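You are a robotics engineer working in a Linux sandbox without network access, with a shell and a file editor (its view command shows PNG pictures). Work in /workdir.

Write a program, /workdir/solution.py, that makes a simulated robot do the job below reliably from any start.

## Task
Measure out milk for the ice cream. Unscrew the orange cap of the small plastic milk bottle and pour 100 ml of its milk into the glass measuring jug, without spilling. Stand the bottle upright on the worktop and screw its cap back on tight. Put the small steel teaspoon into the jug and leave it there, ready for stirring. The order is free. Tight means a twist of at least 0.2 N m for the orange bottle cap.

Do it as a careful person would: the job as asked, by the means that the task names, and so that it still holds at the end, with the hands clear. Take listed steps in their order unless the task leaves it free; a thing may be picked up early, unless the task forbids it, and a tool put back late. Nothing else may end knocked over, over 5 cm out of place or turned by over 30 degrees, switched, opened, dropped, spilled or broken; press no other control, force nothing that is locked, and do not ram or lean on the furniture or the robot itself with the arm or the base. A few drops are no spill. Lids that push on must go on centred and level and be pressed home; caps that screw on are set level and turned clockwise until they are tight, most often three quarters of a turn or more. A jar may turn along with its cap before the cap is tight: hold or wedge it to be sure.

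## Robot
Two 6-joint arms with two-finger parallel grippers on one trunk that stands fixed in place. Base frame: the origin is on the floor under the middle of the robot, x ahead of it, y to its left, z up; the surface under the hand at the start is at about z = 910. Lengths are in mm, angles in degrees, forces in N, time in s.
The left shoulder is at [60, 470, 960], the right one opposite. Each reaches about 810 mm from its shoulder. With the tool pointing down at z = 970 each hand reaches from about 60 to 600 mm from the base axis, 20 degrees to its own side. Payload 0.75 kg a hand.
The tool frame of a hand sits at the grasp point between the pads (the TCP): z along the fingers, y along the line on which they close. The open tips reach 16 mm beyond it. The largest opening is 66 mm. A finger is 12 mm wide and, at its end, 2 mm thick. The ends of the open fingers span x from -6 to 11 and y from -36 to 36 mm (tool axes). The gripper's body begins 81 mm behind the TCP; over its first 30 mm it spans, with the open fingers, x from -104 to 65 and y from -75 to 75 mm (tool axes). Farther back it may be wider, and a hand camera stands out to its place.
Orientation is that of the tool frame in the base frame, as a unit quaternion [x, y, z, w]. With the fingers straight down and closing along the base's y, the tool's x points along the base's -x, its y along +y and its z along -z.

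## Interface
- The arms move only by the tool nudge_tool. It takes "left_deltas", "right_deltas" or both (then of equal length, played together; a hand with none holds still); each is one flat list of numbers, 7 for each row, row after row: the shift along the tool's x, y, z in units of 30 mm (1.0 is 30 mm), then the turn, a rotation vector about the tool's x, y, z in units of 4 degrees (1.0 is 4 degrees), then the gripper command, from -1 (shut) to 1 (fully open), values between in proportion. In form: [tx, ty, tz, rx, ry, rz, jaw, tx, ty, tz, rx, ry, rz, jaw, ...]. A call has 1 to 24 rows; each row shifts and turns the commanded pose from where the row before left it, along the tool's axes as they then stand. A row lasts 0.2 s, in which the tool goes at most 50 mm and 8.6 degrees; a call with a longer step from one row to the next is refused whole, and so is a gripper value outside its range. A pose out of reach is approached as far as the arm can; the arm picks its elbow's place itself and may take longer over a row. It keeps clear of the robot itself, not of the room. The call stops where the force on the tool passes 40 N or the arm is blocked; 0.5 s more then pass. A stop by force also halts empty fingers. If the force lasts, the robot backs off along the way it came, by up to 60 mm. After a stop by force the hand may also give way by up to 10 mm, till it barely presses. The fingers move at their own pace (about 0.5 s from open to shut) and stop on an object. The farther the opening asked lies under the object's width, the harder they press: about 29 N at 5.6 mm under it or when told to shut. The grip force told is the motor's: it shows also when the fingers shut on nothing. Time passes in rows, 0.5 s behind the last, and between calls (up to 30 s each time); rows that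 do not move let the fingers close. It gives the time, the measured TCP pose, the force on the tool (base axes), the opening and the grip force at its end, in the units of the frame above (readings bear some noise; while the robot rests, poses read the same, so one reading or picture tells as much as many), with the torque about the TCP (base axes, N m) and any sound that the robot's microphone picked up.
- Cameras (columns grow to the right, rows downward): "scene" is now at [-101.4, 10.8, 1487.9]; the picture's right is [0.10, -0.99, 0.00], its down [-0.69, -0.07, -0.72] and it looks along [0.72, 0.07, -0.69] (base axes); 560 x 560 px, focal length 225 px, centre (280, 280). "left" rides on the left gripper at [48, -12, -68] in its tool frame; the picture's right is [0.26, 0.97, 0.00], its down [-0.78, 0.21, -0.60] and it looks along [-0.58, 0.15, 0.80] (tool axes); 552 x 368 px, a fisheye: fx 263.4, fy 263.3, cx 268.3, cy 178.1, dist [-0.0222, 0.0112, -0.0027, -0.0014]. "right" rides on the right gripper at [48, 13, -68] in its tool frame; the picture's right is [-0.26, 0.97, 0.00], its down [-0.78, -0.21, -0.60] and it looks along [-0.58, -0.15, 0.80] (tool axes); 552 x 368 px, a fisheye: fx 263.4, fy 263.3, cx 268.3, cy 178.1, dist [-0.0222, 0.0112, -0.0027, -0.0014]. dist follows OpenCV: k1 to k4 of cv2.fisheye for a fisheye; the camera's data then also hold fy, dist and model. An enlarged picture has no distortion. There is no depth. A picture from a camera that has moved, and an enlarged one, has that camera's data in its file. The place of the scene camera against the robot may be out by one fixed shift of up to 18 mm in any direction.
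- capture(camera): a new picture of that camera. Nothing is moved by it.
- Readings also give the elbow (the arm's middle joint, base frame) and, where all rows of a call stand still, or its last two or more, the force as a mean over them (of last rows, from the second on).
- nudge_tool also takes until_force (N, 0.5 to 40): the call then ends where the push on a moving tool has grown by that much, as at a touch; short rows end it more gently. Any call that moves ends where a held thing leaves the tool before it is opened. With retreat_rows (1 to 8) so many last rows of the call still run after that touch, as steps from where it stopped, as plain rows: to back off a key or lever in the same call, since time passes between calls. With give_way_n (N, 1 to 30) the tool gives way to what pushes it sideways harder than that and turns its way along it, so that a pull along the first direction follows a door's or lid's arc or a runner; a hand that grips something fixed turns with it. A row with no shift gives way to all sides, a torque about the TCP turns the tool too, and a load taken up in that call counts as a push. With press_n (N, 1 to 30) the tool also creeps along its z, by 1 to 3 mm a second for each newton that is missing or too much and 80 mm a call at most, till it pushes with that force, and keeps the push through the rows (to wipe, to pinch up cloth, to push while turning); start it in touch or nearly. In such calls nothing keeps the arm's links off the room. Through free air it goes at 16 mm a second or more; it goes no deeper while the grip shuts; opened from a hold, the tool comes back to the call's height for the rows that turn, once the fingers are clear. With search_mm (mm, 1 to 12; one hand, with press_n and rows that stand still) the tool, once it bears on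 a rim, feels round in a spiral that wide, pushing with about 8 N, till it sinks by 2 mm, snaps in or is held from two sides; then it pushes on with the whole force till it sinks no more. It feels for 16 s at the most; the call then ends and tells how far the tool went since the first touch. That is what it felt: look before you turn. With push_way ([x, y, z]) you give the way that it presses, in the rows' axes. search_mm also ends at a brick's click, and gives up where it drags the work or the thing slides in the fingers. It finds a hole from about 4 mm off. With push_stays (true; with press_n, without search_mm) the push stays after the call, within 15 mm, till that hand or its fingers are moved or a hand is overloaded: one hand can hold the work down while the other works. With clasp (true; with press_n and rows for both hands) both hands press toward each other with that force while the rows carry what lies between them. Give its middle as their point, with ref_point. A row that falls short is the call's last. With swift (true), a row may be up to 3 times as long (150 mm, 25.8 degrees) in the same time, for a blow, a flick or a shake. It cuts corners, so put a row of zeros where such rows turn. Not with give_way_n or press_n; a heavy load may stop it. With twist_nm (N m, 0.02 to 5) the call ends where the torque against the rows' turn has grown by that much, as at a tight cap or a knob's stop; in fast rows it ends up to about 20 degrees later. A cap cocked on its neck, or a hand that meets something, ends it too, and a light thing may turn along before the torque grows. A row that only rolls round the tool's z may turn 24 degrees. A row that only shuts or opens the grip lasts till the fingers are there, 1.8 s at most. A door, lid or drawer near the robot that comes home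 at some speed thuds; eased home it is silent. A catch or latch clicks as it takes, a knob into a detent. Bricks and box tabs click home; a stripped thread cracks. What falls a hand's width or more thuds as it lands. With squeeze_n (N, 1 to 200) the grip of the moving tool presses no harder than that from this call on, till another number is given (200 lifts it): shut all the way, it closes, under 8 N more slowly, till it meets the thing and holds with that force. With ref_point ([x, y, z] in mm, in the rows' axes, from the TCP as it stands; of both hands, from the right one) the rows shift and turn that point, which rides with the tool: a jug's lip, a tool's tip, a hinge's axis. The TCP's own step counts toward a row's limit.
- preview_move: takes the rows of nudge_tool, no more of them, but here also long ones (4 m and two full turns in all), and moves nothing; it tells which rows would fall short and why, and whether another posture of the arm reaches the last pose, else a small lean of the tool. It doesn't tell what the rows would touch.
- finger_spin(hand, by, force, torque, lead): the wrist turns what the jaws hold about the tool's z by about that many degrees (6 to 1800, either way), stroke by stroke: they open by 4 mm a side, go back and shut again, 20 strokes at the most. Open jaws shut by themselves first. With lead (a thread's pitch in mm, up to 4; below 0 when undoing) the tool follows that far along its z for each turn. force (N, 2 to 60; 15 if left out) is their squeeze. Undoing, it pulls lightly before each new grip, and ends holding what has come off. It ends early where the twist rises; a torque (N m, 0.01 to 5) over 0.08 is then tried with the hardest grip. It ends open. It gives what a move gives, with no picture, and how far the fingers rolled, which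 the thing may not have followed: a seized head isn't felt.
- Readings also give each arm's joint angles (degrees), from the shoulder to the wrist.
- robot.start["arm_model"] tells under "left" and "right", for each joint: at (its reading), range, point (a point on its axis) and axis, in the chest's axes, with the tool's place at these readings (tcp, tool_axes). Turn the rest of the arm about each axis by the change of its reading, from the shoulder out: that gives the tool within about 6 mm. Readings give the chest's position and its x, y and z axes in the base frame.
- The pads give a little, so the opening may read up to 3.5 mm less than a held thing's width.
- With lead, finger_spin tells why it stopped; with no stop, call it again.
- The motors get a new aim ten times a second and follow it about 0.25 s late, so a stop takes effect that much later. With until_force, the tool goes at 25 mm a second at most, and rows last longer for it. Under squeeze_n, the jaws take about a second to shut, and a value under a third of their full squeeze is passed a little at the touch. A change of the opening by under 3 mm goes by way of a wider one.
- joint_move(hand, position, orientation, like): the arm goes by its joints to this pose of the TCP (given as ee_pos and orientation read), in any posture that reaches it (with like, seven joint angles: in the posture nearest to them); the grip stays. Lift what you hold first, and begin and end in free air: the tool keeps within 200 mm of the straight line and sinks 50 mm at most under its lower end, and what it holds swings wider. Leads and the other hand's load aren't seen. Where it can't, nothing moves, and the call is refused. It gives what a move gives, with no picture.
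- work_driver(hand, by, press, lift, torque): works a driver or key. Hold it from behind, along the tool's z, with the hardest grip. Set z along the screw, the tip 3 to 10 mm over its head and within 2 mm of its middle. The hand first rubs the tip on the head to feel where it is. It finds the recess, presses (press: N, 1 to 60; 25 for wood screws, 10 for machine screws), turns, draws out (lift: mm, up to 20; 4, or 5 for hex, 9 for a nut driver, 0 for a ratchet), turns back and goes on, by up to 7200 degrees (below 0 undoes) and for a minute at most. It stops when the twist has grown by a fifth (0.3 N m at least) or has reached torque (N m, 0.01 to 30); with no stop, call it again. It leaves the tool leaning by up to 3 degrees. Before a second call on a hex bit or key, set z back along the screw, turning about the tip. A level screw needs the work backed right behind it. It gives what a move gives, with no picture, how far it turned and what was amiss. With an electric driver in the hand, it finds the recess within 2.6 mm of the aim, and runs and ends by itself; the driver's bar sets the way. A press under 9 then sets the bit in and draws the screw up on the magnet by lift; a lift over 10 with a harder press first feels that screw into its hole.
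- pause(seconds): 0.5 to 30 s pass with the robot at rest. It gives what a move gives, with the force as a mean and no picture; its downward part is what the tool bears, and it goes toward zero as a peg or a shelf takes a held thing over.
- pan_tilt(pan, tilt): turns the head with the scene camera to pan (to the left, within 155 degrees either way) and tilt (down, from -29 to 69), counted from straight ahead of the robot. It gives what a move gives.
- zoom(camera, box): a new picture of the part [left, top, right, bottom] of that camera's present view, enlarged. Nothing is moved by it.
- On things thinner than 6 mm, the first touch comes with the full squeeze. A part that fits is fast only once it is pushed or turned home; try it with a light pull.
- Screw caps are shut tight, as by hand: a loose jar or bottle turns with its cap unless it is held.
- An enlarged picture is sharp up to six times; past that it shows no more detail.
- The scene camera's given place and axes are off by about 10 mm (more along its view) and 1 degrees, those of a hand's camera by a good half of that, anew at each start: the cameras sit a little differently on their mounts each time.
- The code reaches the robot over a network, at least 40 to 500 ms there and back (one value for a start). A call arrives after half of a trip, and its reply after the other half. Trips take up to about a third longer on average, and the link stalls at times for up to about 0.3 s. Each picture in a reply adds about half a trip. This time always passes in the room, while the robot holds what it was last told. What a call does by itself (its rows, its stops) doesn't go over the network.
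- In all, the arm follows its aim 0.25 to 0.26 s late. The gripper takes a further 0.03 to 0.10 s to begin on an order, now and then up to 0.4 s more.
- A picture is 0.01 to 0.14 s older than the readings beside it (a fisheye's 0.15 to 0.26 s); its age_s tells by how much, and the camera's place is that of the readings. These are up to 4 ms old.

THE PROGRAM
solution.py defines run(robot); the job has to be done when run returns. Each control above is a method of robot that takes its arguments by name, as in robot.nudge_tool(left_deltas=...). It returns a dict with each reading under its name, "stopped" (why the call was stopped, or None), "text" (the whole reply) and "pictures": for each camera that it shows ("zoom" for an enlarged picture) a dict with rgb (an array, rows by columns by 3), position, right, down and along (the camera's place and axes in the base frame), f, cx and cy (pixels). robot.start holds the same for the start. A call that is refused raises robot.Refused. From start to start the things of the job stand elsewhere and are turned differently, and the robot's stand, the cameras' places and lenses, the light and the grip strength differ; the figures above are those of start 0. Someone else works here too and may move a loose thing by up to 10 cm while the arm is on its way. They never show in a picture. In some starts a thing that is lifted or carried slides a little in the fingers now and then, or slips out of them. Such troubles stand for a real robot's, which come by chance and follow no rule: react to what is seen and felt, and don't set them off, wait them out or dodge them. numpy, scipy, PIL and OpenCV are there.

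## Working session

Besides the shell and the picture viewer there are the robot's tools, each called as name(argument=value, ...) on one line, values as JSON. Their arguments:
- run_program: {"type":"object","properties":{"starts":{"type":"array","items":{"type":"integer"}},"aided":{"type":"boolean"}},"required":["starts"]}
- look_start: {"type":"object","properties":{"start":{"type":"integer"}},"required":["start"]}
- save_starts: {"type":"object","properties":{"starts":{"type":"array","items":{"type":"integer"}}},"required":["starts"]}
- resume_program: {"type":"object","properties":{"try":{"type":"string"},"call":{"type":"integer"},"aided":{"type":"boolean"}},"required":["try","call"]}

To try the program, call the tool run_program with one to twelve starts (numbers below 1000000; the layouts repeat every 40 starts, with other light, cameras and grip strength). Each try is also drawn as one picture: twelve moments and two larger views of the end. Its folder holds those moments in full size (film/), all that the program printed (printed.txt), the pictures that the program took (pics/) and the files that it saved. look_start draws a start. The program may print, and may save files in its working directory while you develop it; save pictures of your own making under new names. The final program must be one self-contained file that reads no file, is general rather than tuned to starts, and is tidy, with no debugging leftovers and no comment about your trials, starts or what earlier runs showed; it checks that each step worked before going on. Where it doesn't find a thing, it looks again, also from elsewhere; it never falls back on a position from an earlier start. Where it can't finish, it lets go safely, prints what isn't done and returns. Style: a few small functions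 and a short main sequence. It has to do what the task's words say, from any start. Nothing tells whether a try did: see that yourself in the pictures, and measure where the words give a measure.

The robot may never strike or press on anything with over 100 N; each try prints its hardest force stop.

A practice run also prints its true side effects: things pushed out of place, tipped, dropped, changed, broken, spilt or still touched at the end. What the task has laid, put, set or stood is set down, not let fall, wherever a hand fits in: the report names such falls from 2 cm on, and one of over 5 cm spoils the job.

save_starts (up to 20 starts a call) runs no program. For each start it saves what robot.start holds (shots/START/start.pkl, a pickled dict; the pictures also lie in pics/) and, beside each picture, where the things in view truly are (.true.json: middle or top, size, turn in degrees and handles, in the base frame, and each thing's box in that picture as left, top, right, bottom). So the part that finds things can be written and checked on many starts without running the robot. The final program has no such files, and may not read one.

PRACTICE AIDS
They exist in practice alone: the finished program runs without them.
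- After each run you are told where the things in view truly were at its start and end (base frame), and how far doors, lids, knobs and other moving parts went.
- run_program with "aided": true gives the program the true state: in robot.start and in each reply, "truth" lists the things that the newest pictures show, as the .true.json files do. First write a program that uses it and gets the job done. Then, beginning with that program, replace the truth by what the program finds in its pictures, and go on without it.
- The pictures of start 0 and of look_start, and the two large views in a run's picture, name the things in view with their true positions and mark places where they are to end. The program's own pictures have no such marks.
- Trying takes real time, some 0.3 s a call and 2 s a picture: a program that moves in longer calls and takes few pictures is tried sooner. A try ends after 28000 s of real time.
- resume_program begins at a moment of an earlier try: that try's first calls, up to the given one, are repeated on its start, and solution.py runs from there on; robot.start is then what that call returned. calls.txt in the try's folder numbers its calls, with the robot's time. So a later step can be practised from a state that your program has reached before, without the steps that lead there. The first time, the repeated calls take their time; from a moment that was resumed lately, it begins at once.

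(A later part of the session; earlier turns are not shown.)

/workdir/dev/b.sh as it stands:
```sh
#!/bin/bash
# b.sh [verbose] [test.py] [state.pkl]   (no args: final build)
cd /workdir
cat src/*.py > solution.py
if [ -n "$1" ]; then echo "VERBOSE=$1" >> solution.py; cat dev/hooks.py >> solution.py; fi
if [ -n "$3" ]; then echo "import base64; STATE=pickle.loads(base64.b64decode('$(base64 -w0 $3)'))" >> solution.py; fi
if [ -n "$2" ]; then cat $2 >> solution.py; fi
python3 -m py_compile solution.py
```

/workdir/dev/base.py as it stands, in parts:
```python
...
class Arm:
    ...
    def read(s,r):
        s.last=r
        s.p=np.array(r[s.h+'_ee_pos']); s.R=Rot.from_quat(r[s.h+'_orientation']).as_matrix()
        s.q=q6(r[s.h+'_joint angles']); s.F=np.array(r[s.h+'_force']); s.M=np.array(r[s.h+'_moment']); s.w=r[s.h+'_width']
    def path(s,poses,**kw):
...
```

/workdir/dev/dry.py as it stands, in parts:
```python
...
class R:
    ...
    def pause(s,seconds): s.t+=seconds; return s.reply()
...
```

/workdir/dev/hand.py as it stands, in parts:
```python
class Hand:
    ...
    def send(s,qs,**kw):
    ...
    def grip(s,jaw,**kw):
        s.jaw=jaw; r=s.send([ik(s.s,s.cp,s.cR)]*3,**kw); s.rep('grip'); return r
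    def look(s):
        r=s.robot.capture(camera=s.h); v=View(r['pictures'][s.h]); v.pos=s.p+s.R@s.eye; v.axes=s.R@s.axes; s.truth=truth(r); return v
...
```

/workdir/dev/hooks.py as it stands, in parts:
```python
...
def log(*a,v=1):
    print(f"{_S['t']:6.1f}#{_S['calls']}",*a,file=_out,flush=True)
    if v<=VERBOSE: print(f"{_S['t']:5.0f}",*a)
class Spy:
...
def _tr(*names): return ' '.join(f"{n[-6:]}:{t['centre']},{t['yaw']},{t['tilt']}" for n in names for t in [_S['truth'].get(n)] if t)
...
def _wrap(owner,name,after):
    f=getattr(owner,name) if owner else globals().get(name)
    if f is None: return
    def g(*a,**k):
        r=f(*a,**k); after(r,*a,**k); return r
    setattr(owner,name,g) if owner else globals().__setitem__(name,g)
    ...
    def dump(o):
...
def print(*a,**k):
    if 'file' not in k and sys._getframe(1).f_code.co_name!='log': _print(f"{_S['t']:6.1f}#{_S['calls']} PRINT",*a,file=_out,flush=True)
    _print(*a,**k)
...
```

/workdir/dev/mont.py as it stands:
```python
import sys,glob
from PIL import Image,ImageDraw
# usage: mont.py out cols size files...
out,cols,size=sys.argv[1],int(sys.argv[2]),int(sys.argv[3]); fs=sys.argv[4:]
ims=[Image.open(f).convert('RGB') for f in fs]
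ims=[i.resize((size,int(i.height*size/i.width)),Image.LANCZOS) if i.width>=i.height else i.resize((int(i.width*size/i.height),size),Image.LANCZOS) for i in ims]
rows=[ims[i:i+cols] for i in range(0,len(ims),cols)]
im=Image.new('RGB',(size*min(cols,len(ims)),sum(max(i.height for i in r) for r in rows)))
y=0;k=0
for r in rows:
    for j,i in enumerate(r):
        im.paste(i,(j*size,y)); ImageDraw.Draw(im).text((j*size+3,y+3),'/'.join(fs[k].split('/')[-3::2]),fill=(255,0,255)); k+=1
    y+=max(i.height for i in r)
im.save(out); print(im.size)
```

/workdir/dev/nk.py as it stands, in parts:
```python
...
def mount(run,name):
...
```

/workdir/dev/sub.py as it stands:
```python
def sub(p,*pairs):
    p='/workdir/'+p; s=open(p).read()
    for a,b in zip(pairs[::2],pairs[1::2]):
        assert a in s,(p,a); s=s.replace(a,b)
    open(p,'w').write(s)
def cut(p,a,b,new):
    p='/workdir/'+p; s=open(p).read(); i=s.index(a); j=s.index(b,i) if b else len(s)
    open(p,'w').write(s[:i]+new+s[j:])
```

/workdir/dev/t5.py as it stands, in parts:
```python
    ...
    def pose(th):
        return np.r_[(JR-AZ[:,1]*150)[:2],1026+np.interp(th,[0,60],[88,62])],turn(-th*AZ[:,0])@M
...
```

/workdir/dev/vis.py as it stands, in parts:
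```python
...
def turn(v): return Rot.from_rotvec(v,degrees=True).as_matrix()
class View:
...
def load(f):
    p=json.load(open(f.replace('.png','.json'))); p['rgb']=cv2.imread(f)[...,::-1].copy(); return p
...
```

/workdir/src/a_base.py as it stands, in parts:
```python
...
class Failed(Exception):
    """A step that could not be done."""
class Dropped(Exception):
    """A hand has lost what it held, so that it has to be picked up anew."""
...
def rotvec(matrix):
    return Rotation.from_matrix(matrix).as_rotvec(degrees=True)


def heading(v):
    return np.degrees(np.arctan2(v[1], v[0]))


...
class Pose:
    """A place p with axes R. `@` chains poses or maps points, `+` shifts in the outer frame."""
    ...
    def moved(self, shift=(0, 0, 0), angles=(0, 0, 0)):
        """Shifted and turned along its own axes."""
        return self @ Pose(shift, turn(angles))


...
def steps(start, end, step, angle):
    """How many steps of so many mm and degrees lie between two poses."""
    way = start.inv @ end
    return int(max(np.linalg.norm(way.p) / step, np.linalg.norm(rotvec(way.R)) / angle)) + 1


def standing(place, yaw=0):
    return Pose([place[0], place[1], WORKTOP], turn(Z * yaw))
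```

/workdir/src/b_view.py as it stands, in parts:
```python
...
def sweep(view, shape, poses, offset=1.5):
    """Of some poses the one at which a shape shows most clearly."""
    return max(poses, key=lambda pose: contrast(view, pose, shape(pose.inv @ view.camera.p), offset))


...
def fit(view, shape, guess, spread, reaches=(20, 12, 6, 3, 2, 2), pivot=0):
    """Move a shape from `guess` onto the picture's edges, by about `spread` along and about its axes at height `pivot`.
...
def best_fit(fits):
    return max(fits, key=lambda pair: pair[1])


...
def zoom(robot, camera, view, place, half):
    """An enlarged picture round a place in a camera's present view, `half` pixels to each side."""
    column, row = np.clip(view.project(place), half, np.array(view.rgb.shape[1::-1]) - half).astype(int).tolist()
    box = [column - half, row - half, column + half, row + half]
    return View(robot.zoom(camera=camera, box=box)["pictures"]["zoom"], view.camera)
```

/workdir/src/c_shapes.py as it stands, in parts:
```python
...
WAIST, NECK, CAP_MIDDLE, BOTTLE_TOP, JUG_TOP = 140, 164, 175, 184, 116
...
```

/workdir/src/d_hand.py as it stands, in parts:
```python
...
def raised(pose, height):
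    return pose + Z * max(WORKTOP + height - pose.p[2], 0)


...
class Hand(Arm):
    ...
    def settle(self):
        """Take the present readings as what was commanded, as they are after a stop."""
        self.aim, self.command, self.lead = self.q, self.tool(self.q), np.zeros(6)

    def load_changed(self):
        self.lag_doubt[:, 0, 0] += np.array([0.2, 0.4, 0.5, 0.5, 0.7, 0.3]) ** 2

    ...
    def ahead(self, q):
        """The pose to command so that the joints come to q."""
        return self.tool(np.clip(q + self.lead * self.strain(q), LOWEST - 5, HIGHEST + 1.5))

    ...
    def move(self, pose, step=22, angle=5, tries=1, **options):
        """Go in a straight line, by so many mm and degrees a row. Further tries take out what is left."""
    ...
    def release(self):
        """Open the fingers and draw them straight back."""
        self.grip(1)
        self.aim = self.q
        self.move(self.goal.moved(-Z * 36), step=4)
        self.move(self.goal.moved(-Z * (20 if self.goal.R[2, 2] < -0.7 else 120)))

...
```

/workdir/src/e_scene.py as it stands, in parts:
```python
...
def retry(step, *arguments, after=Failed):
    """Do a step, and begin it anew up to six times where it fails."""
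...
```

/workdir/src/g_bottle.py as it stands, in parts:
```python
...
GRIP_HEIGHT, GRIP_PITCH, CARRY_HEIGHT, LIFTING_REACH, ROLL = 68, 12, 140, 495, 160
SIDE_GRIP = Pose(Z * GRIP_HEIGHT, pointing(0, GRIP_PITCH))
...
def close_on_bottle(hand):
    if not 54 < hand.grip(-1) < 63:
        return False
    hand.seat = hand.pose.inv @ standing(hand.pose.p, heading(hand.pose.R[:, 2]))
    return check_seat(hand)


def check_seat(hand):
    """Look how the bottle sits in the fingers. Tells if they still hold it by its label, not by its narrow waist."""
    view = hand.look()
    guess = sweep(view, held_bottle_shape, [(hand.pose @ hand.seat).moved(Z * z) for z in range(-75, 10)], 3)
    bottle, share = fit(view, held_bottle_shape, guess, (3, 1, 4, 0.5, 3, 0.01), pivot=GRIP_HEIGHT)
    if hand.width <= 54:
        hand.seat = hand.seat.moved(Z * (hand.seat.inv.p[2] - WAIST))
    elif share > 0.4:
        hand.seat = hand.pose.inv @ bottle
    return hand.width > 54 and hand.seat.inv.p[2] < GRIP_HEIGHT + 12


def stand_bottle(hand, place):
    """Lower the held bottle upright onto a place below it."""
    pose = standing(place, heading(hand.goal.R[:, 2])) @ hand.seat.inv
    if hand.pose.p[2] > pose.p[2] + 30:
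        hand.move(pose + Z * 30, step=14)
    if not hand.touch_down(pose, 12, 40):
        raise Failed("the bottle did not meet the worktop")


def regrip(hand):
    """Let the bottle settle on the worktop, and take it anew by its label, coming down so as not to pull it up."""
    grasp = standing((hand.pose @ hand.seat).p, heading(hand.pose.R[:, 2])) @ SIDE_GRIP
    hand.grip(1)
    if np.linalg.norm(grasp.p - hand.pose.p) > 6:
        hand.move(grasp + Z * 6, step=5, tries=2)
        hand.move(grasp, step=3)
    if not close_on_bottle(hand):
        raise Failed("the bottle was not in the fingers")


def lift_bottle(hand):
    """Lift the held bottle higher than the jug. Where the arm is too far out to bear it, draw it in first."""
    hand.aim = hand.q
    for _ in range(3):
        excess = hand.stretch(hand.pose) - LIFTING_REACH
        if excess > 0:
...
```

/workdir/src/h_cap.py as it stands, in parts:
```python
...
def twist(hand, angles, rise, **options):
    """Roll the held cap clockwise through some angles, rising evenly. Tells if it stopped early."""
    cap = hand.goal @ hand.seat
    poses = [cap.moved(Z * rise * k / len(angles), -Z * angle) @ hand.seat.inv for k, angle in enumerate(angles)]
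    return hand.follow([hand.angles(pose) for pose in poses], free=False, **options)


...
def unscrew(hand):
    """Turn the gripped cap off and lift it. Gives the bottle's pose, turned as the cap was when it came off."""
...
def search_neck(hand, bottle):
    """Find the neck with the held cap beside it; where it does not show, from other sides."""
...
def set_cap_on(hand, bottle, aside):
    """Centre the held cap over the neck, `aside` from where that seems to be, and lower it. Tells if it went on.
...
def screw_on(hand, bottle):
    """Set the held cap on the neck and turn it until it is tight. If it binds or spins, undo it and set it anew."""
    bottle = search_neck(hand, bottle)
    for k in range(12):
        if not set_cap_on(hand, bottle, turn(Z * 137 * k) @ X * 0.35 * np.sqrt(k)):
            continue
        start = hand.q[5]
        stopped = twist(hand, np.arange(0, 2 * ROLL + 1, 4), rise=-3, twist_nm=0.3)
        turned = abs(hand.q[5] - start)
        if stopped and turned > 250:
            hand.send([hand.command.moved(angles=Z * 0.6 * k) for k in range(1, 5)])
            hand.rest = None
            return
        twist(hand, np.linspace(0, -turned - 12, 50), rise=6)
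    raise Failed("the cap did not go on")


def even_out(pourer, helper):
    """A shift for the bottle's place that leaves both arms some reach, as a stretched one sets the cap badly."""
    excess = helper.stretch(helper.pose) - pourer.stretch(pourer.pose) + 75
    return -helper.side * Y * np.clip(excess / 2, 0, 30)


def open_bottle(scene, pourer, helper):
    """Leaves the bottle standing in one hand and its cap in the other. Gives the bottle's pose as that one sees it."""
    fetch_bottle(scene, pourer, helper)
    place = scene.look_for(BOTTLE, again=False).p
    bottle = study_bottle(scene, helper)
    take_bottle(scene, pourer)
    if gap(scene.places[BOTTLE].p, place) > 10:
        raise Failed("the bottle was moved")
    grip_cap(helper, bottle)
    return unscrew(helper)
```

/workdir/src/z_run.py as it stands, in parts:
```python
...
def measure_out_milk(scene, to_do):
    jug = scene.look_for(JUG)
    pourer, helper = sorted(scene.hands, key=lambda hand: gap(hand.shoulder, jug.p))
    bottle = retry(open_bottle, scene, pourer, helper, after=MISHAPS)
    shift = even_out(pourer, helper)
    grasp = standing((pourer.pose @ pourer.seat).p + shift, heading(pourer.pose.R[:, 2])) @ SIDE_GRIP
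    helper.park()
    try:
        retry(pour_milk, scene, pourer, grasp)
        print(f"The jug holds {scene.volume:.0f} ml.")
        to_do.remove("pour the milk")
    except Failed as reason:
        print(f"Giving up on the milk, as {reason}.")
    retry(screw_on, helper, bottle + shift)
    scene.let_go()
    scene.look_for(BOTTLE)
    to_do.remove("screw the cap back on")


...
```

View /tmp/a.png

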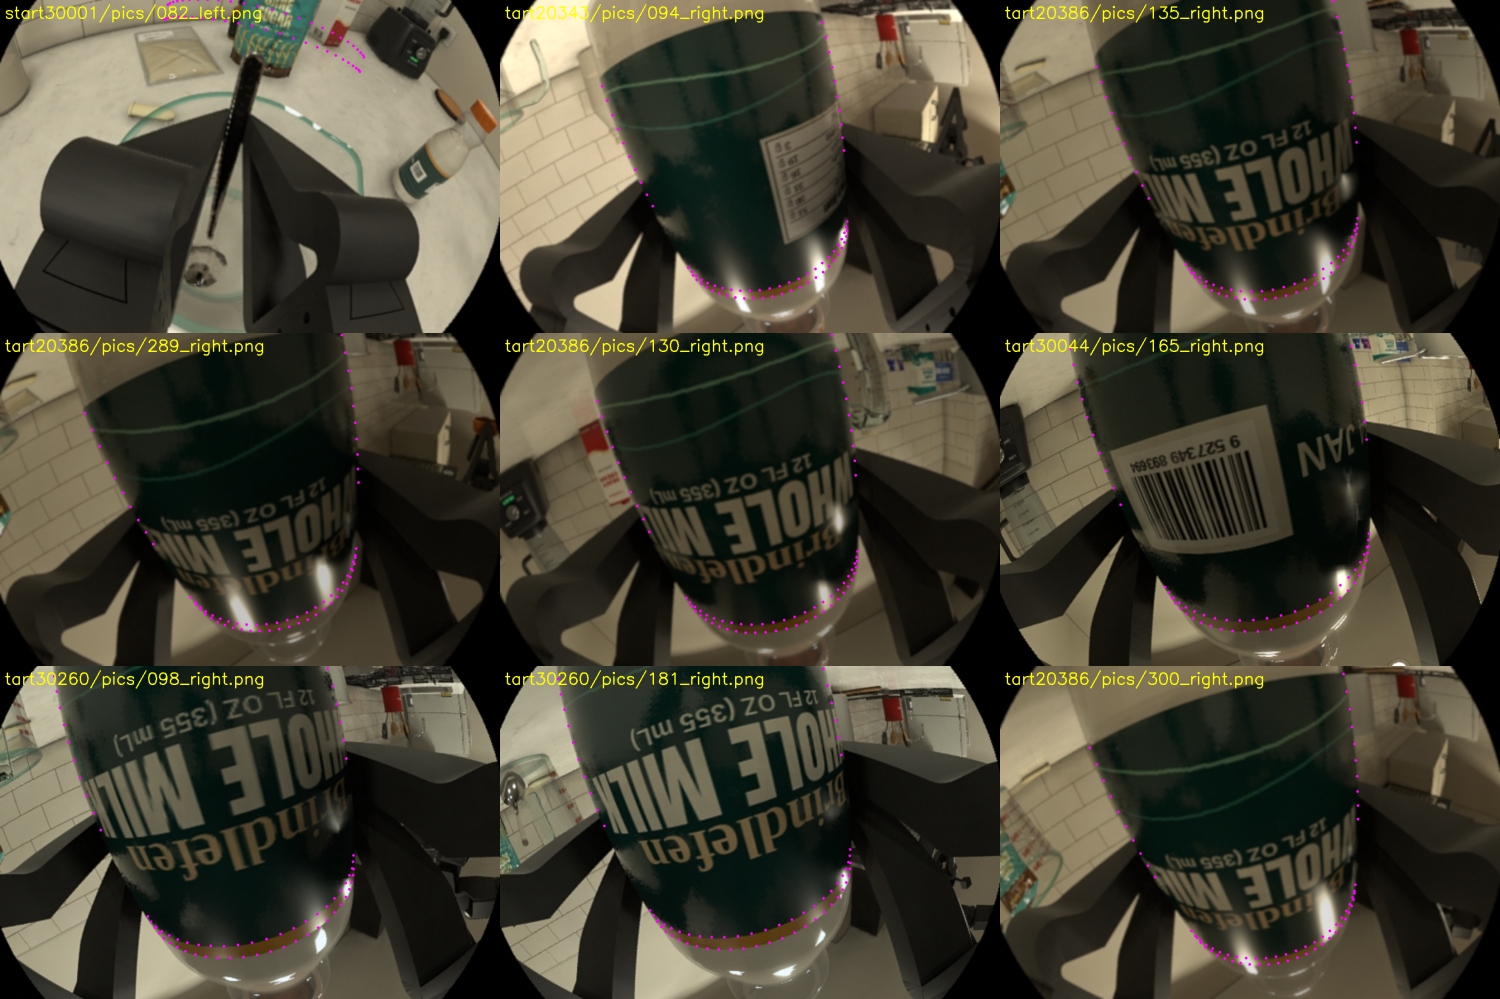

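```bash
cd /workdir && cp -r src dev/src_v2 && python3 - <<'E'
import sys; sys.path.insert(0,'dev')
from sub import sub
sub('src/g_bottle.py','''    view = hand.look()
    guess = sweep(view, held_bottle_shape, [(hand.pose @ hand.seat).moved(Z * z) for z in range(-75, 10)], 3)
    bottle, share = fit(view, held_bottle_shape, guess, (3, 1, 4, 0.5, 3, 0.01), pivot=GRIP_HEIGHT)
''','''    view, proper = hand.look(), hand.pose @ SIDE_GRIP.inv
    guesses = (sweep(view, held_bottle_shape, [proper.moved([x, 0, z]) for z in range(-75, 15)], 3)
               for x in (3, -3, -9, -15))
    bottle, share = best_fit(fit(view, held_bottle_shape, guess, (3, 1, 4, 0.5, 2, 0.01), (12, 6, 3, 2, 2), GRIP_HEIGHT)
                             for guess in guesses)
''')
sub('src/g_bottle.py','''    """Let the bottle settle on the worktop, and take it anew by its label, coming down so as not to pull it up."""
    grasp = standing((hand.pose @ hand.seat).p, heading(hand.pose.R[:, 2])) @ SIDE_GRIP
    hand.grip(1)
    if np.linalg.norm(grasp.p - hand.pose.p) > 6:
        hand.move(grasp + Z * 6, step=5, tries=2)
        hand.move(grasp, step=3)
    if not close_on_bottle(hand):
        raise Failed("the bottle was not in the fingers")
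''','''    """Let the bottle settle on the worktop, and take it anew by its label, coming down so as not to pull it up.

    It must not sit deep or slanted in the fingers, or the gripper's body is in the way of turning the cap.
    """
    for _ in range(4):
        grasp = standing(held_foot(hand), heading(hand.pose.R[:, 2])) @ SIDE_GRIP
        hand.grip(1)
        if steps(hand.pose, grasp, 6, 3) > 1:
            hand.move(grasp + Z * 6, step=5, tries=2)
            hand.move(grasp, step=3)
        if close_on_bottle(hand) and steps(hand.seat.inv, SIDE_GRIP, 10, 4) == 1:
            return
        if not hand.seat:
            raise Dropped("the bottle was not in the fingers")
''')
sub('src/g_bottle.py','''def stand_bottle(hand, place):''','''def held_foot(hand):
    """The place on the worktop under the held bottle."""
    return standing((hand.pose @ hand.seat).p).p


def stand_bottle(hand, place):''')
sub('src/h_cap.py','''    """Set the held cap on the neck and turn it until it is tight. If it binds or spins, undo it and set it anew."""
    bottle = search_neck(hand, bottle)
    for k in range(12):
        if not set_cap_on(hand, bottle, turn(Z * 137 * k) @ X * 0.35 * np.sqrt(k)):
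            continue
        start = hand.q[5]
        stopped = twist(hand, np.arange(0, 2 * ROLL + 1, 4), rise=-3, twist_nm=0.3)
        turned = abs(hand.q[5] - start)
        if stopped and turned > 250:
            hand.send([hand.command.moved(angles=Z * 0.6 * k) for k in range(1, 5)])
            hand.rest = None
            return
        twist(hand, np.linspace(0, -turned - 12, 50), rise=6)
    raise Failed("the cap did not go on")
''','''    """Set the held cap on the neck and turn it until it is tight. If it binds or spins, undo it."""
    bottle = search_neck(hand, bottle)
    if not any(set_cap_on(hand, bottle, turn(Z * 137 * k) @ X * 0.35 * np.sqrt(k)) for k in range(12)):
        raise Failed("the cap did not go on")
    start = hand.q[5]
    stopped = twist(hand, np.arange(0, 2 * ROLL + 1, 4), rise=-3, twist_nm=0.3)
    turned = abs(hand.q[5] - start)
    if not stopped or turned < 250:
        twist(hand, np.linspace(0, -turned - 12, 50), rise=6)
        raise Failed("the cap did not turn home")
    hand.send([hand.command.moved(angles=Z * 0.6 * k) for k in range(1, 5)])
    hand.rest = None
''')
sub('src/h_cap.py','''    """Leaves the bottle standing in one hand and its cap in the other. Gives the bottle's pose as that one sees it."""
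''','''    """Leave the bottle standing in the pourer's hand and its cap in the helper's.

    Gives the bottle's pose as the helper sees it, counted from where the pourer has it.
    """
''')
sub('src/h_cap.py','''    return unscrew(helper)
''','''    return unscrew(helper) - held_foot(pourer)


def close_bottle(pourer, helper, bottle):
    """Screw the cap on. Where that fails, lift it clear and let the bottle settle, as it may have been pushed about."""
    try:
        screw_on(helper, bottle + held_foot(pourer))
    except Failed:
        helper.move(raised(helper.goal, BOTTLE_TOP + 40), step=6, free=False)
        pourer.read(pourer.robot.pause(seconds=0.5))
        pourer.settle()
        regrip(pourer)
        raise
''')
sub('src/z_run.py','''    shift = even_out(pourer, helper)
    grasp = standing((pourer.pose @ pourer.seat).p + shift, heading(pourer.pose.R[:, 2])) @ SIDE_GRIP
''','''    grasp = standing(held_foot(pourer) + even_out(pourer, helper), heading(pourer.pose.R[:, 2])) @ SIDE_GRIP
''')
sub('src/z_run.py','retry(screw_on, helper, bottle + shift)','retry(close_bottle, pourer, helper, bottle)')
E
cat > /tmp/c.py <<'E'
import sys; sys.path.insert(0,'dev')
from seat3 import *
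run='runs/072_start30260'; S={}
for n in('left','right'):
    g,m=mount(run,n); S[n]=(m.p,m.R)
    if n=='left':
        tool=View(load(run+'/pics/282_left.png')).camera@g.inv
        seat=Pose([-.16,.45,CAP_MIDDLE+6.6],turn(X*180)); b=(tool@seat).moved(-Z*18.5); S['seat']=(seat.p,seat.R); S['b']=(b.p,b.R); print(b.p)
pickle.dump(S,open('/tmp/state.pkl','wb'))
# slid pictures
for run in('runs/071_start20299','runs/071_start20386','runs/072_start30302','runs/072_start30260'):
    for name in('left','right'):
        given,m=mount(run,name)
        for f in sorted(glob.glob(f'{run}/pics/*_{name}.png')):
            p=load(f); tool=View(p).camera@given.inv
            if abs(tool.R[2,2])>.45 or np.median(p['rgb'][200:250,200:340,0])<=45 or tool.p[2]<992: continue
            v=View(p,m); r=[]
            for g in(old,new):
                b,sh=g(v); s=b.inv; r+=[s.p[0],s.p[2],rotvec(s.R@SG.R.T)[1],sh]
            print(f[9:],tool.p[2].round(),np.round(r,2))
E
python3 /tmp/c.py
cat > dev/y2.py <<'E'

def test(robot):
    Hand.find_mount=lambda s,p:Pose(*STATE[s.name])
    robot.start=dict(robot.start,pictures={'left':0,'right':0})
    L,R=Hand(robot,'left'),Hand(robot,'right')
    L.jaw,L.seat=-1,Pose(*STATE['seat']); L.lead=L.lag[:,0]+L.lag[:,1]*[1,-1,0,0,0,0]; L.command=L.ahead(L.q); L.load_changed()
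    R.grip(1); close_on_bottle(R)
    wide=View(robot.capture(camera='scene')['pictures']['scene'])
    def after(r,h,a,**k):
        if r:
            log('stop at',h.q[5].round(),'right',_S['last']['right_ee_pos'],_S['last']['right_force'],v=0)
            zoom(robot,'scene',wide,np.array([344,139,1090]),47); robot.capture(camera='left'); log(_tr('orange bottle cap','small milk bottle'),v=0)
    _wrap(None,'twist',after)
    b=Pose(*STATE['b'])-held_foot(R)
    for k in range(3):
        try: close_bottle(R,L,b); break
        except Failed as e: print('failed',e)
    L.release(); R.release(); zoom(robot,'scene',wide,np.array([344,139,1030]),47); log(_tr('orange bottle cap','small milk bottle'),v=0)
E
dev/b.sh 1 dev/y2.py /tmp/state.pkl; awk 'length>120' src/*.py
```

```text
[331.94 148.1  910.22]
start20299/pics/137_left.png 1013.0 [ -2.46  90.93  -2.92   0.12   8.46 111.33   0.56   0.25]
start20299/pics/139_left.png 1022.0 [  2.54 103.06   6.97   0.17   9.12 113.06   1.4    0.23]
start20299/pics/141_left.png 1006.0 [  2.25 107.37   2.29   0.14  -2.63 107.52   0.29   0.14]
start20299/pics/146_left.png 993.0 [-0.36 93.4   6.34  0.2   0.56 94.05  4.59  0.17]
start20299/pics/148_left.png 993.0 [-10.05  89.33  -2.61   0.21  -9.92  89.29  -2.3    0.23]
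start20299/pics/184_left.png 1015.0 [ 2.6  98.7  -0.59  0.89  2.49 98.62 -0.53  0.92]
start20299/pics/081_right.png 1014.0 [  1.12 121.55  -0.96   0.07   8.54 115.69   1.15   0.11]
start20299/pics/085_right.png 1011.0 [  1.06 120.39   0.19   0.12  11.13 120.22   0.47   0.14]
start20299/pics/087_right.png 999.0 [ -4.54 104.77   1.13   0.18  -5.66 104.41   1.36   0.17]
start20299/pics/092_right.png 997.0 [ -0.03  69.48  -0.73   0.17  -4.01 117.48   2.56   0.23]
start20386/pics/109_right.png 1030.0 [ -1.22 118.9   -0.75   0.05 -11.76 122.    -5.16   0.18]
start20386/pics/111_right.png 1047.0 [ -0.71 121.13  -0.11   0.14  -0.78 121.19  -0.19   0.14]
start20386/pics/114_right.png 1025.0 [  2.25 119.4    1.22   0.09  -0.35 120.45  -3.09   0.2 ]
start20386/pics/116_right.png 1010.0 [ -2.52 104.45  -1.22   0.12   3.3  119.77  -2.25   0.16]
start20386/pics/120_right.png 1006.0 [ -9.13  96.66  -4.94   0.12   8.32 120.75  -2.54   0.18]
start20386/pics/157_right.png 1032.0 [  4.74 120.97   1.46   0.07  11.49 121.56  -3.72   0.16]
start20386/pics/160_right.png 1031.0 [ -1.16 121.12   0.58   0.05  -6.22 122.01  -0.78   0.11]
start20386/pics/162_right.png 1021.0 [ -0.59  88.17   0.07   0.08  14.74 118.97   1.81   0.11]
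start20386/pics/166_right.png 1005.0 [ -0.48 104.71   0.18   0.07  -4.96 103.4   -0.74   0.09]
start20386/pics/171_right.png 1001.0 [-12.49  95.2   -7.93   0.17 -23.89  86.77  -8.87   0.46]
start20386/pics/201_right.png 1021.0 [ 2.72 91.48  5.22  0.8   4.35 96.29 -0.24  0.93]
start20386/pics/215_right.png 1013.0 [ 2.73 65.46  0.77  0.59  2.71 65.43  0.74  0.59]
start20386/pics/217_right.png 1129.0 [ 5.15 87.64  4.08  0.41  2.89 65.69  1.02  0.56]
start20386/pics/225_right.png 1100.0 [ 2.62 65.13  0.86  0.66  2.63 65.15  0.87  0.66]
start20386/pics/232_right.png 1098.0 [ 2.5  64.89  1.04  0.6   1.83 63.9   2.1   0.64]
start20386/pics/239_right.png 1095.0 [ 1.63 63.6   2.56  0.6   2.6  65.09  0.98  0.61]
start20386/pics/246_right.png 1094.0 [ 3.31 64.74 -2.04  0.61  2.78 63.76 -1.71  0.64]
start20386/pics/252_right.png 1094.0 [ 3.19 64.5  -2.01  0.64  3.23 64.57 -1.93  0.64]
start20386/pics/259_right.png 1093.0 [ 3.19 64.5  -2.17  0.61  3.23 64.57 -1.88  0.6 ]
start20386/pics/266_right.png 1092.0 [ 3.06 64.21 -1.98  0.6   3.13 64.33 -1.89  0.63]
start20386/pics/272_right.png 1091.0 [ 3.24 64.48 -2.07  0.66  3.3  64.6  -1.99  0.66]
start20386/pics/279_right.png 1094.0 [ 3.31 64.6  -1.98  0.67  3.35 64.67 -1.87  0.66]
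start30302/pics/151_left.png 1006.0 [ -2.14 109.28  -0.73   0.14  -1.14 113.86   2.1    0.23]
start30302/pics/153_left.png 1003.0 [  0.34 112.64   1.92   0.23   1.19 112.83   1.61   0.23]
start30302/pics/064_right.png 1012.0 [  3.41 114.46   0.65   0.07  15.02 113.09   0.86   0.27]
start30302/pics/067_right.png 1007.0 [ -4.15 109.2   -1.29   0.12  11.84 109.76   4.07   0.18]
start30302/pics/070_right.png 993.0 [  3.58 107.66  -0.39   0.09   6.46 115.72  -1.13   0.12]
start30302/pics/088_right.png 1012.0 [  3.14 104.42   0.92   0.88   3.68 104.98   0.2    0.93]
start30302/pics/106_right.png 1116.0 [-6.08 64.49 -6.74  0.35 -7.57 62.68 -6.88  0.36]
start30302/pics/120_right.png 993.0 [  3.42 106.77   2.03   0.27  15.69  67.34  -0.11   0.69]
start30302/pics/123_right.png 1116.0 [ -0.25 111.83  -0.33   0.12  19.18  69.02   1.21   0.68]
start30302/pics/125_right.png 1112.0 [  0.74 113.67   0.94   0.16  19.1   68.84   1.33   0.7 ]
start30260/pics/068_right.png 1014.0 [-7.88 91.86  1.44  0.21 -8.21 91.92  0.91  0.16]
start30260/pics/071_right.png 1022.0 [-3.39 90.88 -3.99  0.11 -7.93 94.3   1.11  0.23]
start30260/pics/074_right.png 1001.0 [-0.32 99.36 -1.51  0.16 -4.07 90.19  1.67  0.16]
start30260/pics/078_right.png 996.0 [ -3.31  97.94  -3.27   0.14  -0.35 105.     2.12   0.21]
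start30260/pics/121_right.png 1016.0 [ -1.36  87.95  -0.12   0.07   5.12 107.01  -1.93   0.12]
start30260/pics/123_right.png 1016.0 [  8.02 106.04   0.07   0.11  13.5  106.19   0.12   0.11]
start30260/pics/125_right.png 1010.0 [ -0.24 101.03  -0.18   0.11  12.52 108.69  -4.65   0.12]
start30260/pics/129_right.png 995.0 [ -0.59  94.04   0.89   0.09  12.93 106.4   -0.24   0.12]
start30260/pics/168_right.png 1021.0 [  0.51 106.53  -0.37   0.88   0.52 106.53  -0.37   0.88]
```

```bash
cd /workdir && R=runs/072_start30302/pics; ls $R | grep right.png | head -30 | tr '\n' ' '; python3 dev/mont.py /tmp/m.png 3 460 $R/088_right.png $(ls $R/09[0-9]_right.png $R/10[0-9]_right.png $R/11[0-9]_right.png 2>/dev/null) $R/120_right.png $R/123_right.png; cat runs/072_start30302/printed.txt
```

```text
000_right.png 064_right.png 067_right.png 070_right.png 075_right.png 078_right.png 085_right.png 088_right.png 101_right.png 103_right.png 106_right.png 118_right.png 120_right.png 123_right.png 125_right.png 143_right.png 145_right.png 175_right.png 177_right.png 179_right.png 182_right.png 185_right.png 188_right.png 194_right.png 287_right.png 291_right.png 295_right.png 300_right.png (1380, 918)
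Trying again, as the bottle slid in the fingers.
Trying again, as the bottle slid in the fingers.
The jug holds 99 ml.
All done.
```

View /tmp/m.png

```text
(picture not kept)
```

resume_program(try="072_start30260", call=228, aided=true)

```text
start 30260: the program ran to its end; ended at 612 s after 236 calls; force stops 0; side effects: none; picture: runs/074_start30260/film.png
truly, at the start (base frame, mm): small milk bottle middle [589.0, -282.0, 1000.0], turned -108.0 degrees; glass measuring jug middle [577.0, -5.0, 968.0], turned 179.0 degrees; quartz worktop top [630.0, -40.0, 910.0], turned -90.0 degrees; teaspoon middle [387.0, 203.0, 917.0], turned 107.0 degrees; orange bottle cap middle [589.0, -282.0, 1085.0], turned -108.0 degrees; steel pot middle [661.0, 466.0, 1000.0], turned -64.0 degrees; top left drawer unit drawer middle [472.0, 622.0, 779.0], slid to 0.0 (shut 0.0, open 475.0)
truly, at the end (base frame, mm): small milk bottle middle [340.0, 140.0, 1000.0], turned -72.0 degrees; glass measuring jug middle [576.0, -5.0, 968.0], turned 179.0 degrees; quartz worktop top [630.0, -40.0, 910.0], turned -90.0 degrees; teaspoon middle [559.0, -5.0, 957.0], turned 154.0 degrees; orange bottle cap middle [340.0, 140.0, 1085.0], turned -31.0 degrees
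truly, parts that move: top left drawer unit drawer slides from 0 (shut) to 475 (open) mm: 0 at the start, 0 to 0 on the way, 0 at the end
cap-neck [ 0.4 -0.8 20.1] true [-1.  0. 20.]
  530 l set_cap_on False [ 8.5  0.9 11.8]
  533 l capseat 38.9 [-0.1  0.5  7. ] le cap:[338.0, 138.0, 1107.0],-118.0,1 bottle:[342.0, 140.0, 1000.0],-69.0,0
  533 l neck cap-neck [-3.7 -3.3 22.5] true [-4. -2. 22.]
  537 l capseat 38.9 [-0.1  0.6  7.1] le cap:[341.0, 139.0, 1105.0],-118.0,2 bottle:[342.0, 140.0, 1000.0],-69.0,0
  537 l neck cap-neck [ 0.  -2.5 19.9] true [-1. -1. 20.]
  540 l capseat 38.9 [-0.1  0.5  7.1] le cap:[341.0, 141.0, 1105.0],-118.0,2 bottle:[342.0, 140.0, 1000.0],-69.0,0
  540 l neck cap-neck [ 0.5 -0.4 19.9] true [-1.  1. 20.]
  544 l capseat 38.9 [-0.1  0.6  7.2] le cap:[342.0, 140.0, 1104.0],-118.0,2 bottle:[342.0, 140.0, 1000.0],-69.0,0
  544 l neck cap-neck [ 1.4 -1.1 18.4] true [ 0.  0. 19.]
  547 l set_cap_on False [11.3  0.4 11.6]
  557 r seat True 59.8 (array([ 0.8, -0.2, 63.9]), array([-0.4,  0.9, -0. ])) bottle:[342.0, 140.0, 1000.0],-69.0,0
failed the cap did not go on
  561 l capseat 38.9 [0.1 0.2 6.3] le cap:[330.0, 164.0, 1128.0],-118.0,1 bottle:[342.0, 141.0, 1000.0],-69.0,0
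  561 l neck cap-neck [-7.  24.5 45.5] true [-12.  23.  43.]
  565 l capseat 38.9 [-0.1  0.5  7. ] le cap:[336.0, 140.0, 1103.0],-118.0,1 bottle:[342.0, 141.0, 1000.0],-69.0,0
  565 l neck cap-neck [-5.2 -0.8 19. ] true [-7. -1. 19.]
  568 l capseat 38.9 [-0.1  0.6  7.2] le cap:[340.0, 139.0, 1104.0],-117.0,2 bottle:[342.0, 141.0, 1000.0],-69.0,0
  568 l neck cap-neck [-0.2 -1.7 18.7] true [-2. -2. 19.]
  572 l capseat 38.9 [-0.1  0.6  7.2] le cap:[341.0, 139.0, 1105.0],-118.0,2 bottle:[342.0, 141.0, 1000.0],-69.0,0
  572 l neck cap-neck [ 0.2 -1.6 19.7] true [-1. -2. 20.]
  575 l capseat 38.9 [-0.1  0.6  7.2] le cap:[340.0, 140.0, 1104.0],-118.0,2 bottle:[341.0, 141.0, 1000.0],-69.0,0
  575 l neck cap-neck [-0.7 -0.8 19.4] true [-1. -1. 20.]
  579 l capseat 38.9 [-0.1  0.6  7.2] le cap:[341.0, 140.0, 1106.0],-118.0,3 bottle:[341.0, 141.0, 1000.0],-69.0,0
  579 l neck cap-neck [ 1.2 -0.5 20.6] true [ 0. -1. 21.]
  582 l set_cap_on True [7.4 1.2 3.5]
  600 STOPPED stopped in row 24 (left hand): the torque grew by the amount asked; the commanded pose is now the measured one
  600 twist stopped in row 24 (left hand): -115.0 [-0.04, -0.18, -0.42]
  600 stop at -115.0 right [338.4, 144.5, 978.3] [1.1, 3.6, 0.2]
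  600 le cap:[338.0, 141.0, 1085.0],-31.0,1 bottle:[339.0, 141.0, 1001.0],-72.0,1
  602 tight [-0.07, -0.2, 0.12]
  612 le cap:[340.0, 140.0, 1085.0],-31.0,0 bottle:[340.0, 140.0, 1000.0],-72.0,0
```

```bash
cd /workdir && cp dev/final_v2.py solution.py
```

```text
(no output)
```

```bash
cd /workdir; R=runs/074_start30260; grep -E "set_cap_on|twist|stop at|r seat|PRINT|r grip|STOPPED" $R/log.txt | cut -c1-190; ls $R/pics | grep zoom.png | head -12 | tr '\n' ' '; python3 - <<'E'
import glob,json
for f in sorted(glob.glob('/workdir/runs/074_start30260/pics/*_zoom.json')):
    if json.load(open(f))['position'][2]>1400: print(f)
E
```

```text
 361.1#1 r grip 1 66.0
 362.6#2 r grip -1 56.4
 362.6#3 r seat True 56.4 (array([16.3, -0.4, 71.9]), array([-0.6,  8.8, -0. ])) bottle:[344.0, 139.0, 1000.0],-69.0,0
 384.0#22 l set_cap_on False [10.1 -2.1 11.7]
 401.4#40 l set_cap_on False [12.1 -0.  11.8]
 415.2#54 l set_cap_on False [10.5 -0.4 11.4]
 429.0#68 l set_cap_on False [11.5 -1.2 10.7]
 443.0#82 l set_cap_on False [10.   0.8 11. ]
 456.9#96 l set_cap_on False [10.6  0.2 10.8]
 470.8#110 l set_cap_on False [11.4  0.6 11.5]
 484.6#124 l set_cap_on False [ 9.1 -0.  11.9]
 502.0#142 l set_cap_on False [10.2 -0.5 11.3]
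 515.8#156 l set_cap_on False [ 9.7  1.4 11.8]
 529.9#170 l set_cap_on False [ 8.5  0.9 11.8]
 547.4#188 l set_cap_on False [11.3  0.4 11.6]
 552.0#191 r grip 1 65.9
 557.1#195 r grip -1 59.8
 557.1#196 r seat True 59.8 (array([ 0.8, -0.2, 63.9]), array([-0.4,  0.9, -0. ])) bottle:[342.0, 140.0, 1000.0],-69.0,0
 557.1#196 PRINT failed the cap did not go on
 582.4#223 l set_cap_on True [7.4 1.2 3.5]
 599.8#226 STOPPED stopped in row 24 (left hand): the torque grew by the amount asked; the commanded pose is now the measured one
 599.8#226 twist stopped in row 24 (left hand): -115.0 [-0.04, -0.18, -0.42]
 599.8#226 stop at -115.0 right [338.4, 144.5, 978.3] [1.1, 3.6, 0.2]
 607.7#233 r grip 1 66.0
277_zoom.png 281_zoom.png 285_zoom.png 289_zoom.png 296_zoom.png 300_zoom.png 304_zoom.png 308_zoom.png 315_zoom.png 319_zoom.png 323_zoom.png 329_zoom.png /workdir/runs/074_start30260/pics/505_zoom.json
/workdir/runs/074_start30260/pics/514_zoom.json
```

```bash
cd /workdir && dev/b.sh && cp solution.py dev/final_v3.py && diff dev/final_v2.py solution.py; python3 -m pyflakes solution.py 2>/dev/null; timeout 400 python3 dev/dry.py - "[0]" 2>&1 | tail -8; cmp solution.py dev/final_v3.py && echo same
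```

```text
1023,1025c1023,1027
<     view = hand.look()
<     guess = sweep(view, held_bottle_shape, [(hand.pose @ hand.seat).moved(Z * z) for z in range(-75, 10)], 3)
<     bottle, share = fit(view, held_bottle_shape, guess, (3, 1, 4, 0.5, 3, 0.01), pivot=GRIP_HEIGHT)
---
>     view, proper = hand.look(), hand.pose @ SIDE_GRIP.inv
>     guesses = (sweep(view, held_bottle_shape, [proper.moved([x, 0, z]) for z in range(-75, 15)], 3)
>                for x in (3, -3, -9, -15))
>     bottle, share = best_fit(fit(view, held_bottle_shape, guess, (3, 1, 4, 0.5, 2, 0.01), (12, 6, 3, 2, 2), GRIP_HEIGHT)
>                              for guess in guesses)
1032a1035,1039
> def held_foot(hand):
>     """The place on the worktop under the held bottle."""
>     return standing((hand.pose @ hand.seat).p).p
> 
> 
1043,1050c1050,1063
<     """Let the bottle settle on the worktop, and take it anew by its label, coming down so as not to pull it up."""
<     grasp = standing((hand.pose @ hand.seat).p, heading(hand.pose.R[:, 2])) @ SIDE_GRIP
<     hand.grip(1)
<     if np.linalg.norm(grasp.p - hand.pose.p) > 6:
<         hand.move(grasp + Z * 6, step=5, tries=2)
<         hand.move(grasp, step=3)
<     if not close_on_bottle(hand):
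<         raise Failed("the bottle was not in the fingers")
---
>     """Let the bottle settle on the worktop, and take it anew by its label, coming down so as not to pull it up.
> 
>     It must not sit deep or slanted in the fingers, or the gripper's body is in the way of turning the cap.
>     """
>     for _ in range(4):
>         grasp = standing(held_foot(hand), heading(hand.pose.R[:, 2])) @ SIDE_GRIP
>         hand.grip(1)
>         if steps(hand.pose, grasp, 6, 3) > 1:
>             hand.move(grasp + Z * 6, step=5, tries=2)
>             hand.move(grasp, step=3)
>         if close_on_bottle(hand) and steps(hand.seat.inv, SIDE_GRIP, 10, 4) == 1:
>             return
>         if not hand.seat:
>             raise Dropped("the bottle was not in the fingers")
1204c1217
<     """Set the held cap on the neck and turn it until it is tight. If it binds or spins, undo it and set it anew."""
---
>     """Set the held cap on the neck and turn it until it is tight. If it binds or spins, undo it."""
1206,1215c1219,1224
<     for k in range(12):
<         if not set_cap_on(hand, bottle, turn(Z * 137 * k) @ X * 0.35 * np.sqrt(k)):
<             continue
<         start = hand.q[5]
<         stopped = twist(hand, np.arange(0, 2 * ROLL + 1, 4), rise=-3, twist_nm=0.3)
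<         turned = abs(hand.q[5] - start)
<         if stopped and turned > 250:
<             hand.send([hand.command.moved(angles=Z * 0.6 * k) for k in range(1, 5)])
<             hand.rest = None
<             return
---
>     if not any(set_cap_on(hand, bottle, turn(Z * 137 * k) @ X * 0.35 * np.sqrt(k)) for k in range(12)):
>         raise Failed("the cap did not go on")
>     start = hand.q[5]
>     stopped = twist(hand, np.arange(0, 2 * ROLL + 1, 4), rise=-3, twist_nm=0.3)
>     turned = abs(hand.q[5] - start)
>     if not stopped or turned < 250:
1217c1226,1228
<     raise Failed("the cap did not go on")
---
>         raise Failed("the cap did not turn home")
>     hand.send([hand.command.moved(angles=Z * 0.6 * k) for k in range(1, 5)])
>     hand.rest = None
1227c1238,1241
<     """Leaves the bottle standing in one hand and its cap in the other. Gives the bottle's pose as that one sees it."""
---
>     """Leave the bottle standing in the pourer's hand and its cap in the helper's.
> 
>     Gives the bottle's pose as the helper sees it, counted from where the pourer has it.
>     """
1235c1249,1261
<     return unscrew(helper)
---
>     return unscrew(helper) - held_foot(pourer)
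> 
> 
> def close_bottle(pourer, helper, bottle):
>     """Screw the cap on. Where that fails, lift it clear and let the bottle settle, as it may have been pushed about."""
>     try:
>         screw_on(helper, bottle + held_foot(pourer))
>     except Failed:
>         helper.move(raised(helper.goal, BOTTLE_TOP + 40), step=6, free=False)
>         pourer.read(pourer.robot.pause(seconds=0.5))
>         pourer.settle()
>         regrip(pourer)
>         raise
1335,1336c1361
<     shift = even_out(pourer, helper)
<     grasp = standing((pourer.pose @ pourer.seat).p + shift, heading(pourer.pose.R[:, 2])) @ SIDE_GRIP
---
>     grasp = standing(held_foot(pourer) + even_out(pourer, helper), heading(pourer.pose.R[:, 2])) @ SIDE_GRIP
1344c1369
<     retry(screw_on, helper, bottle + shift)
---
>     retry(close_bottle, pourer, helper, bottle)
The jug holds 96 ml.
All done.
0 133 349 {'arms': '13@screw_on'} 
same
```

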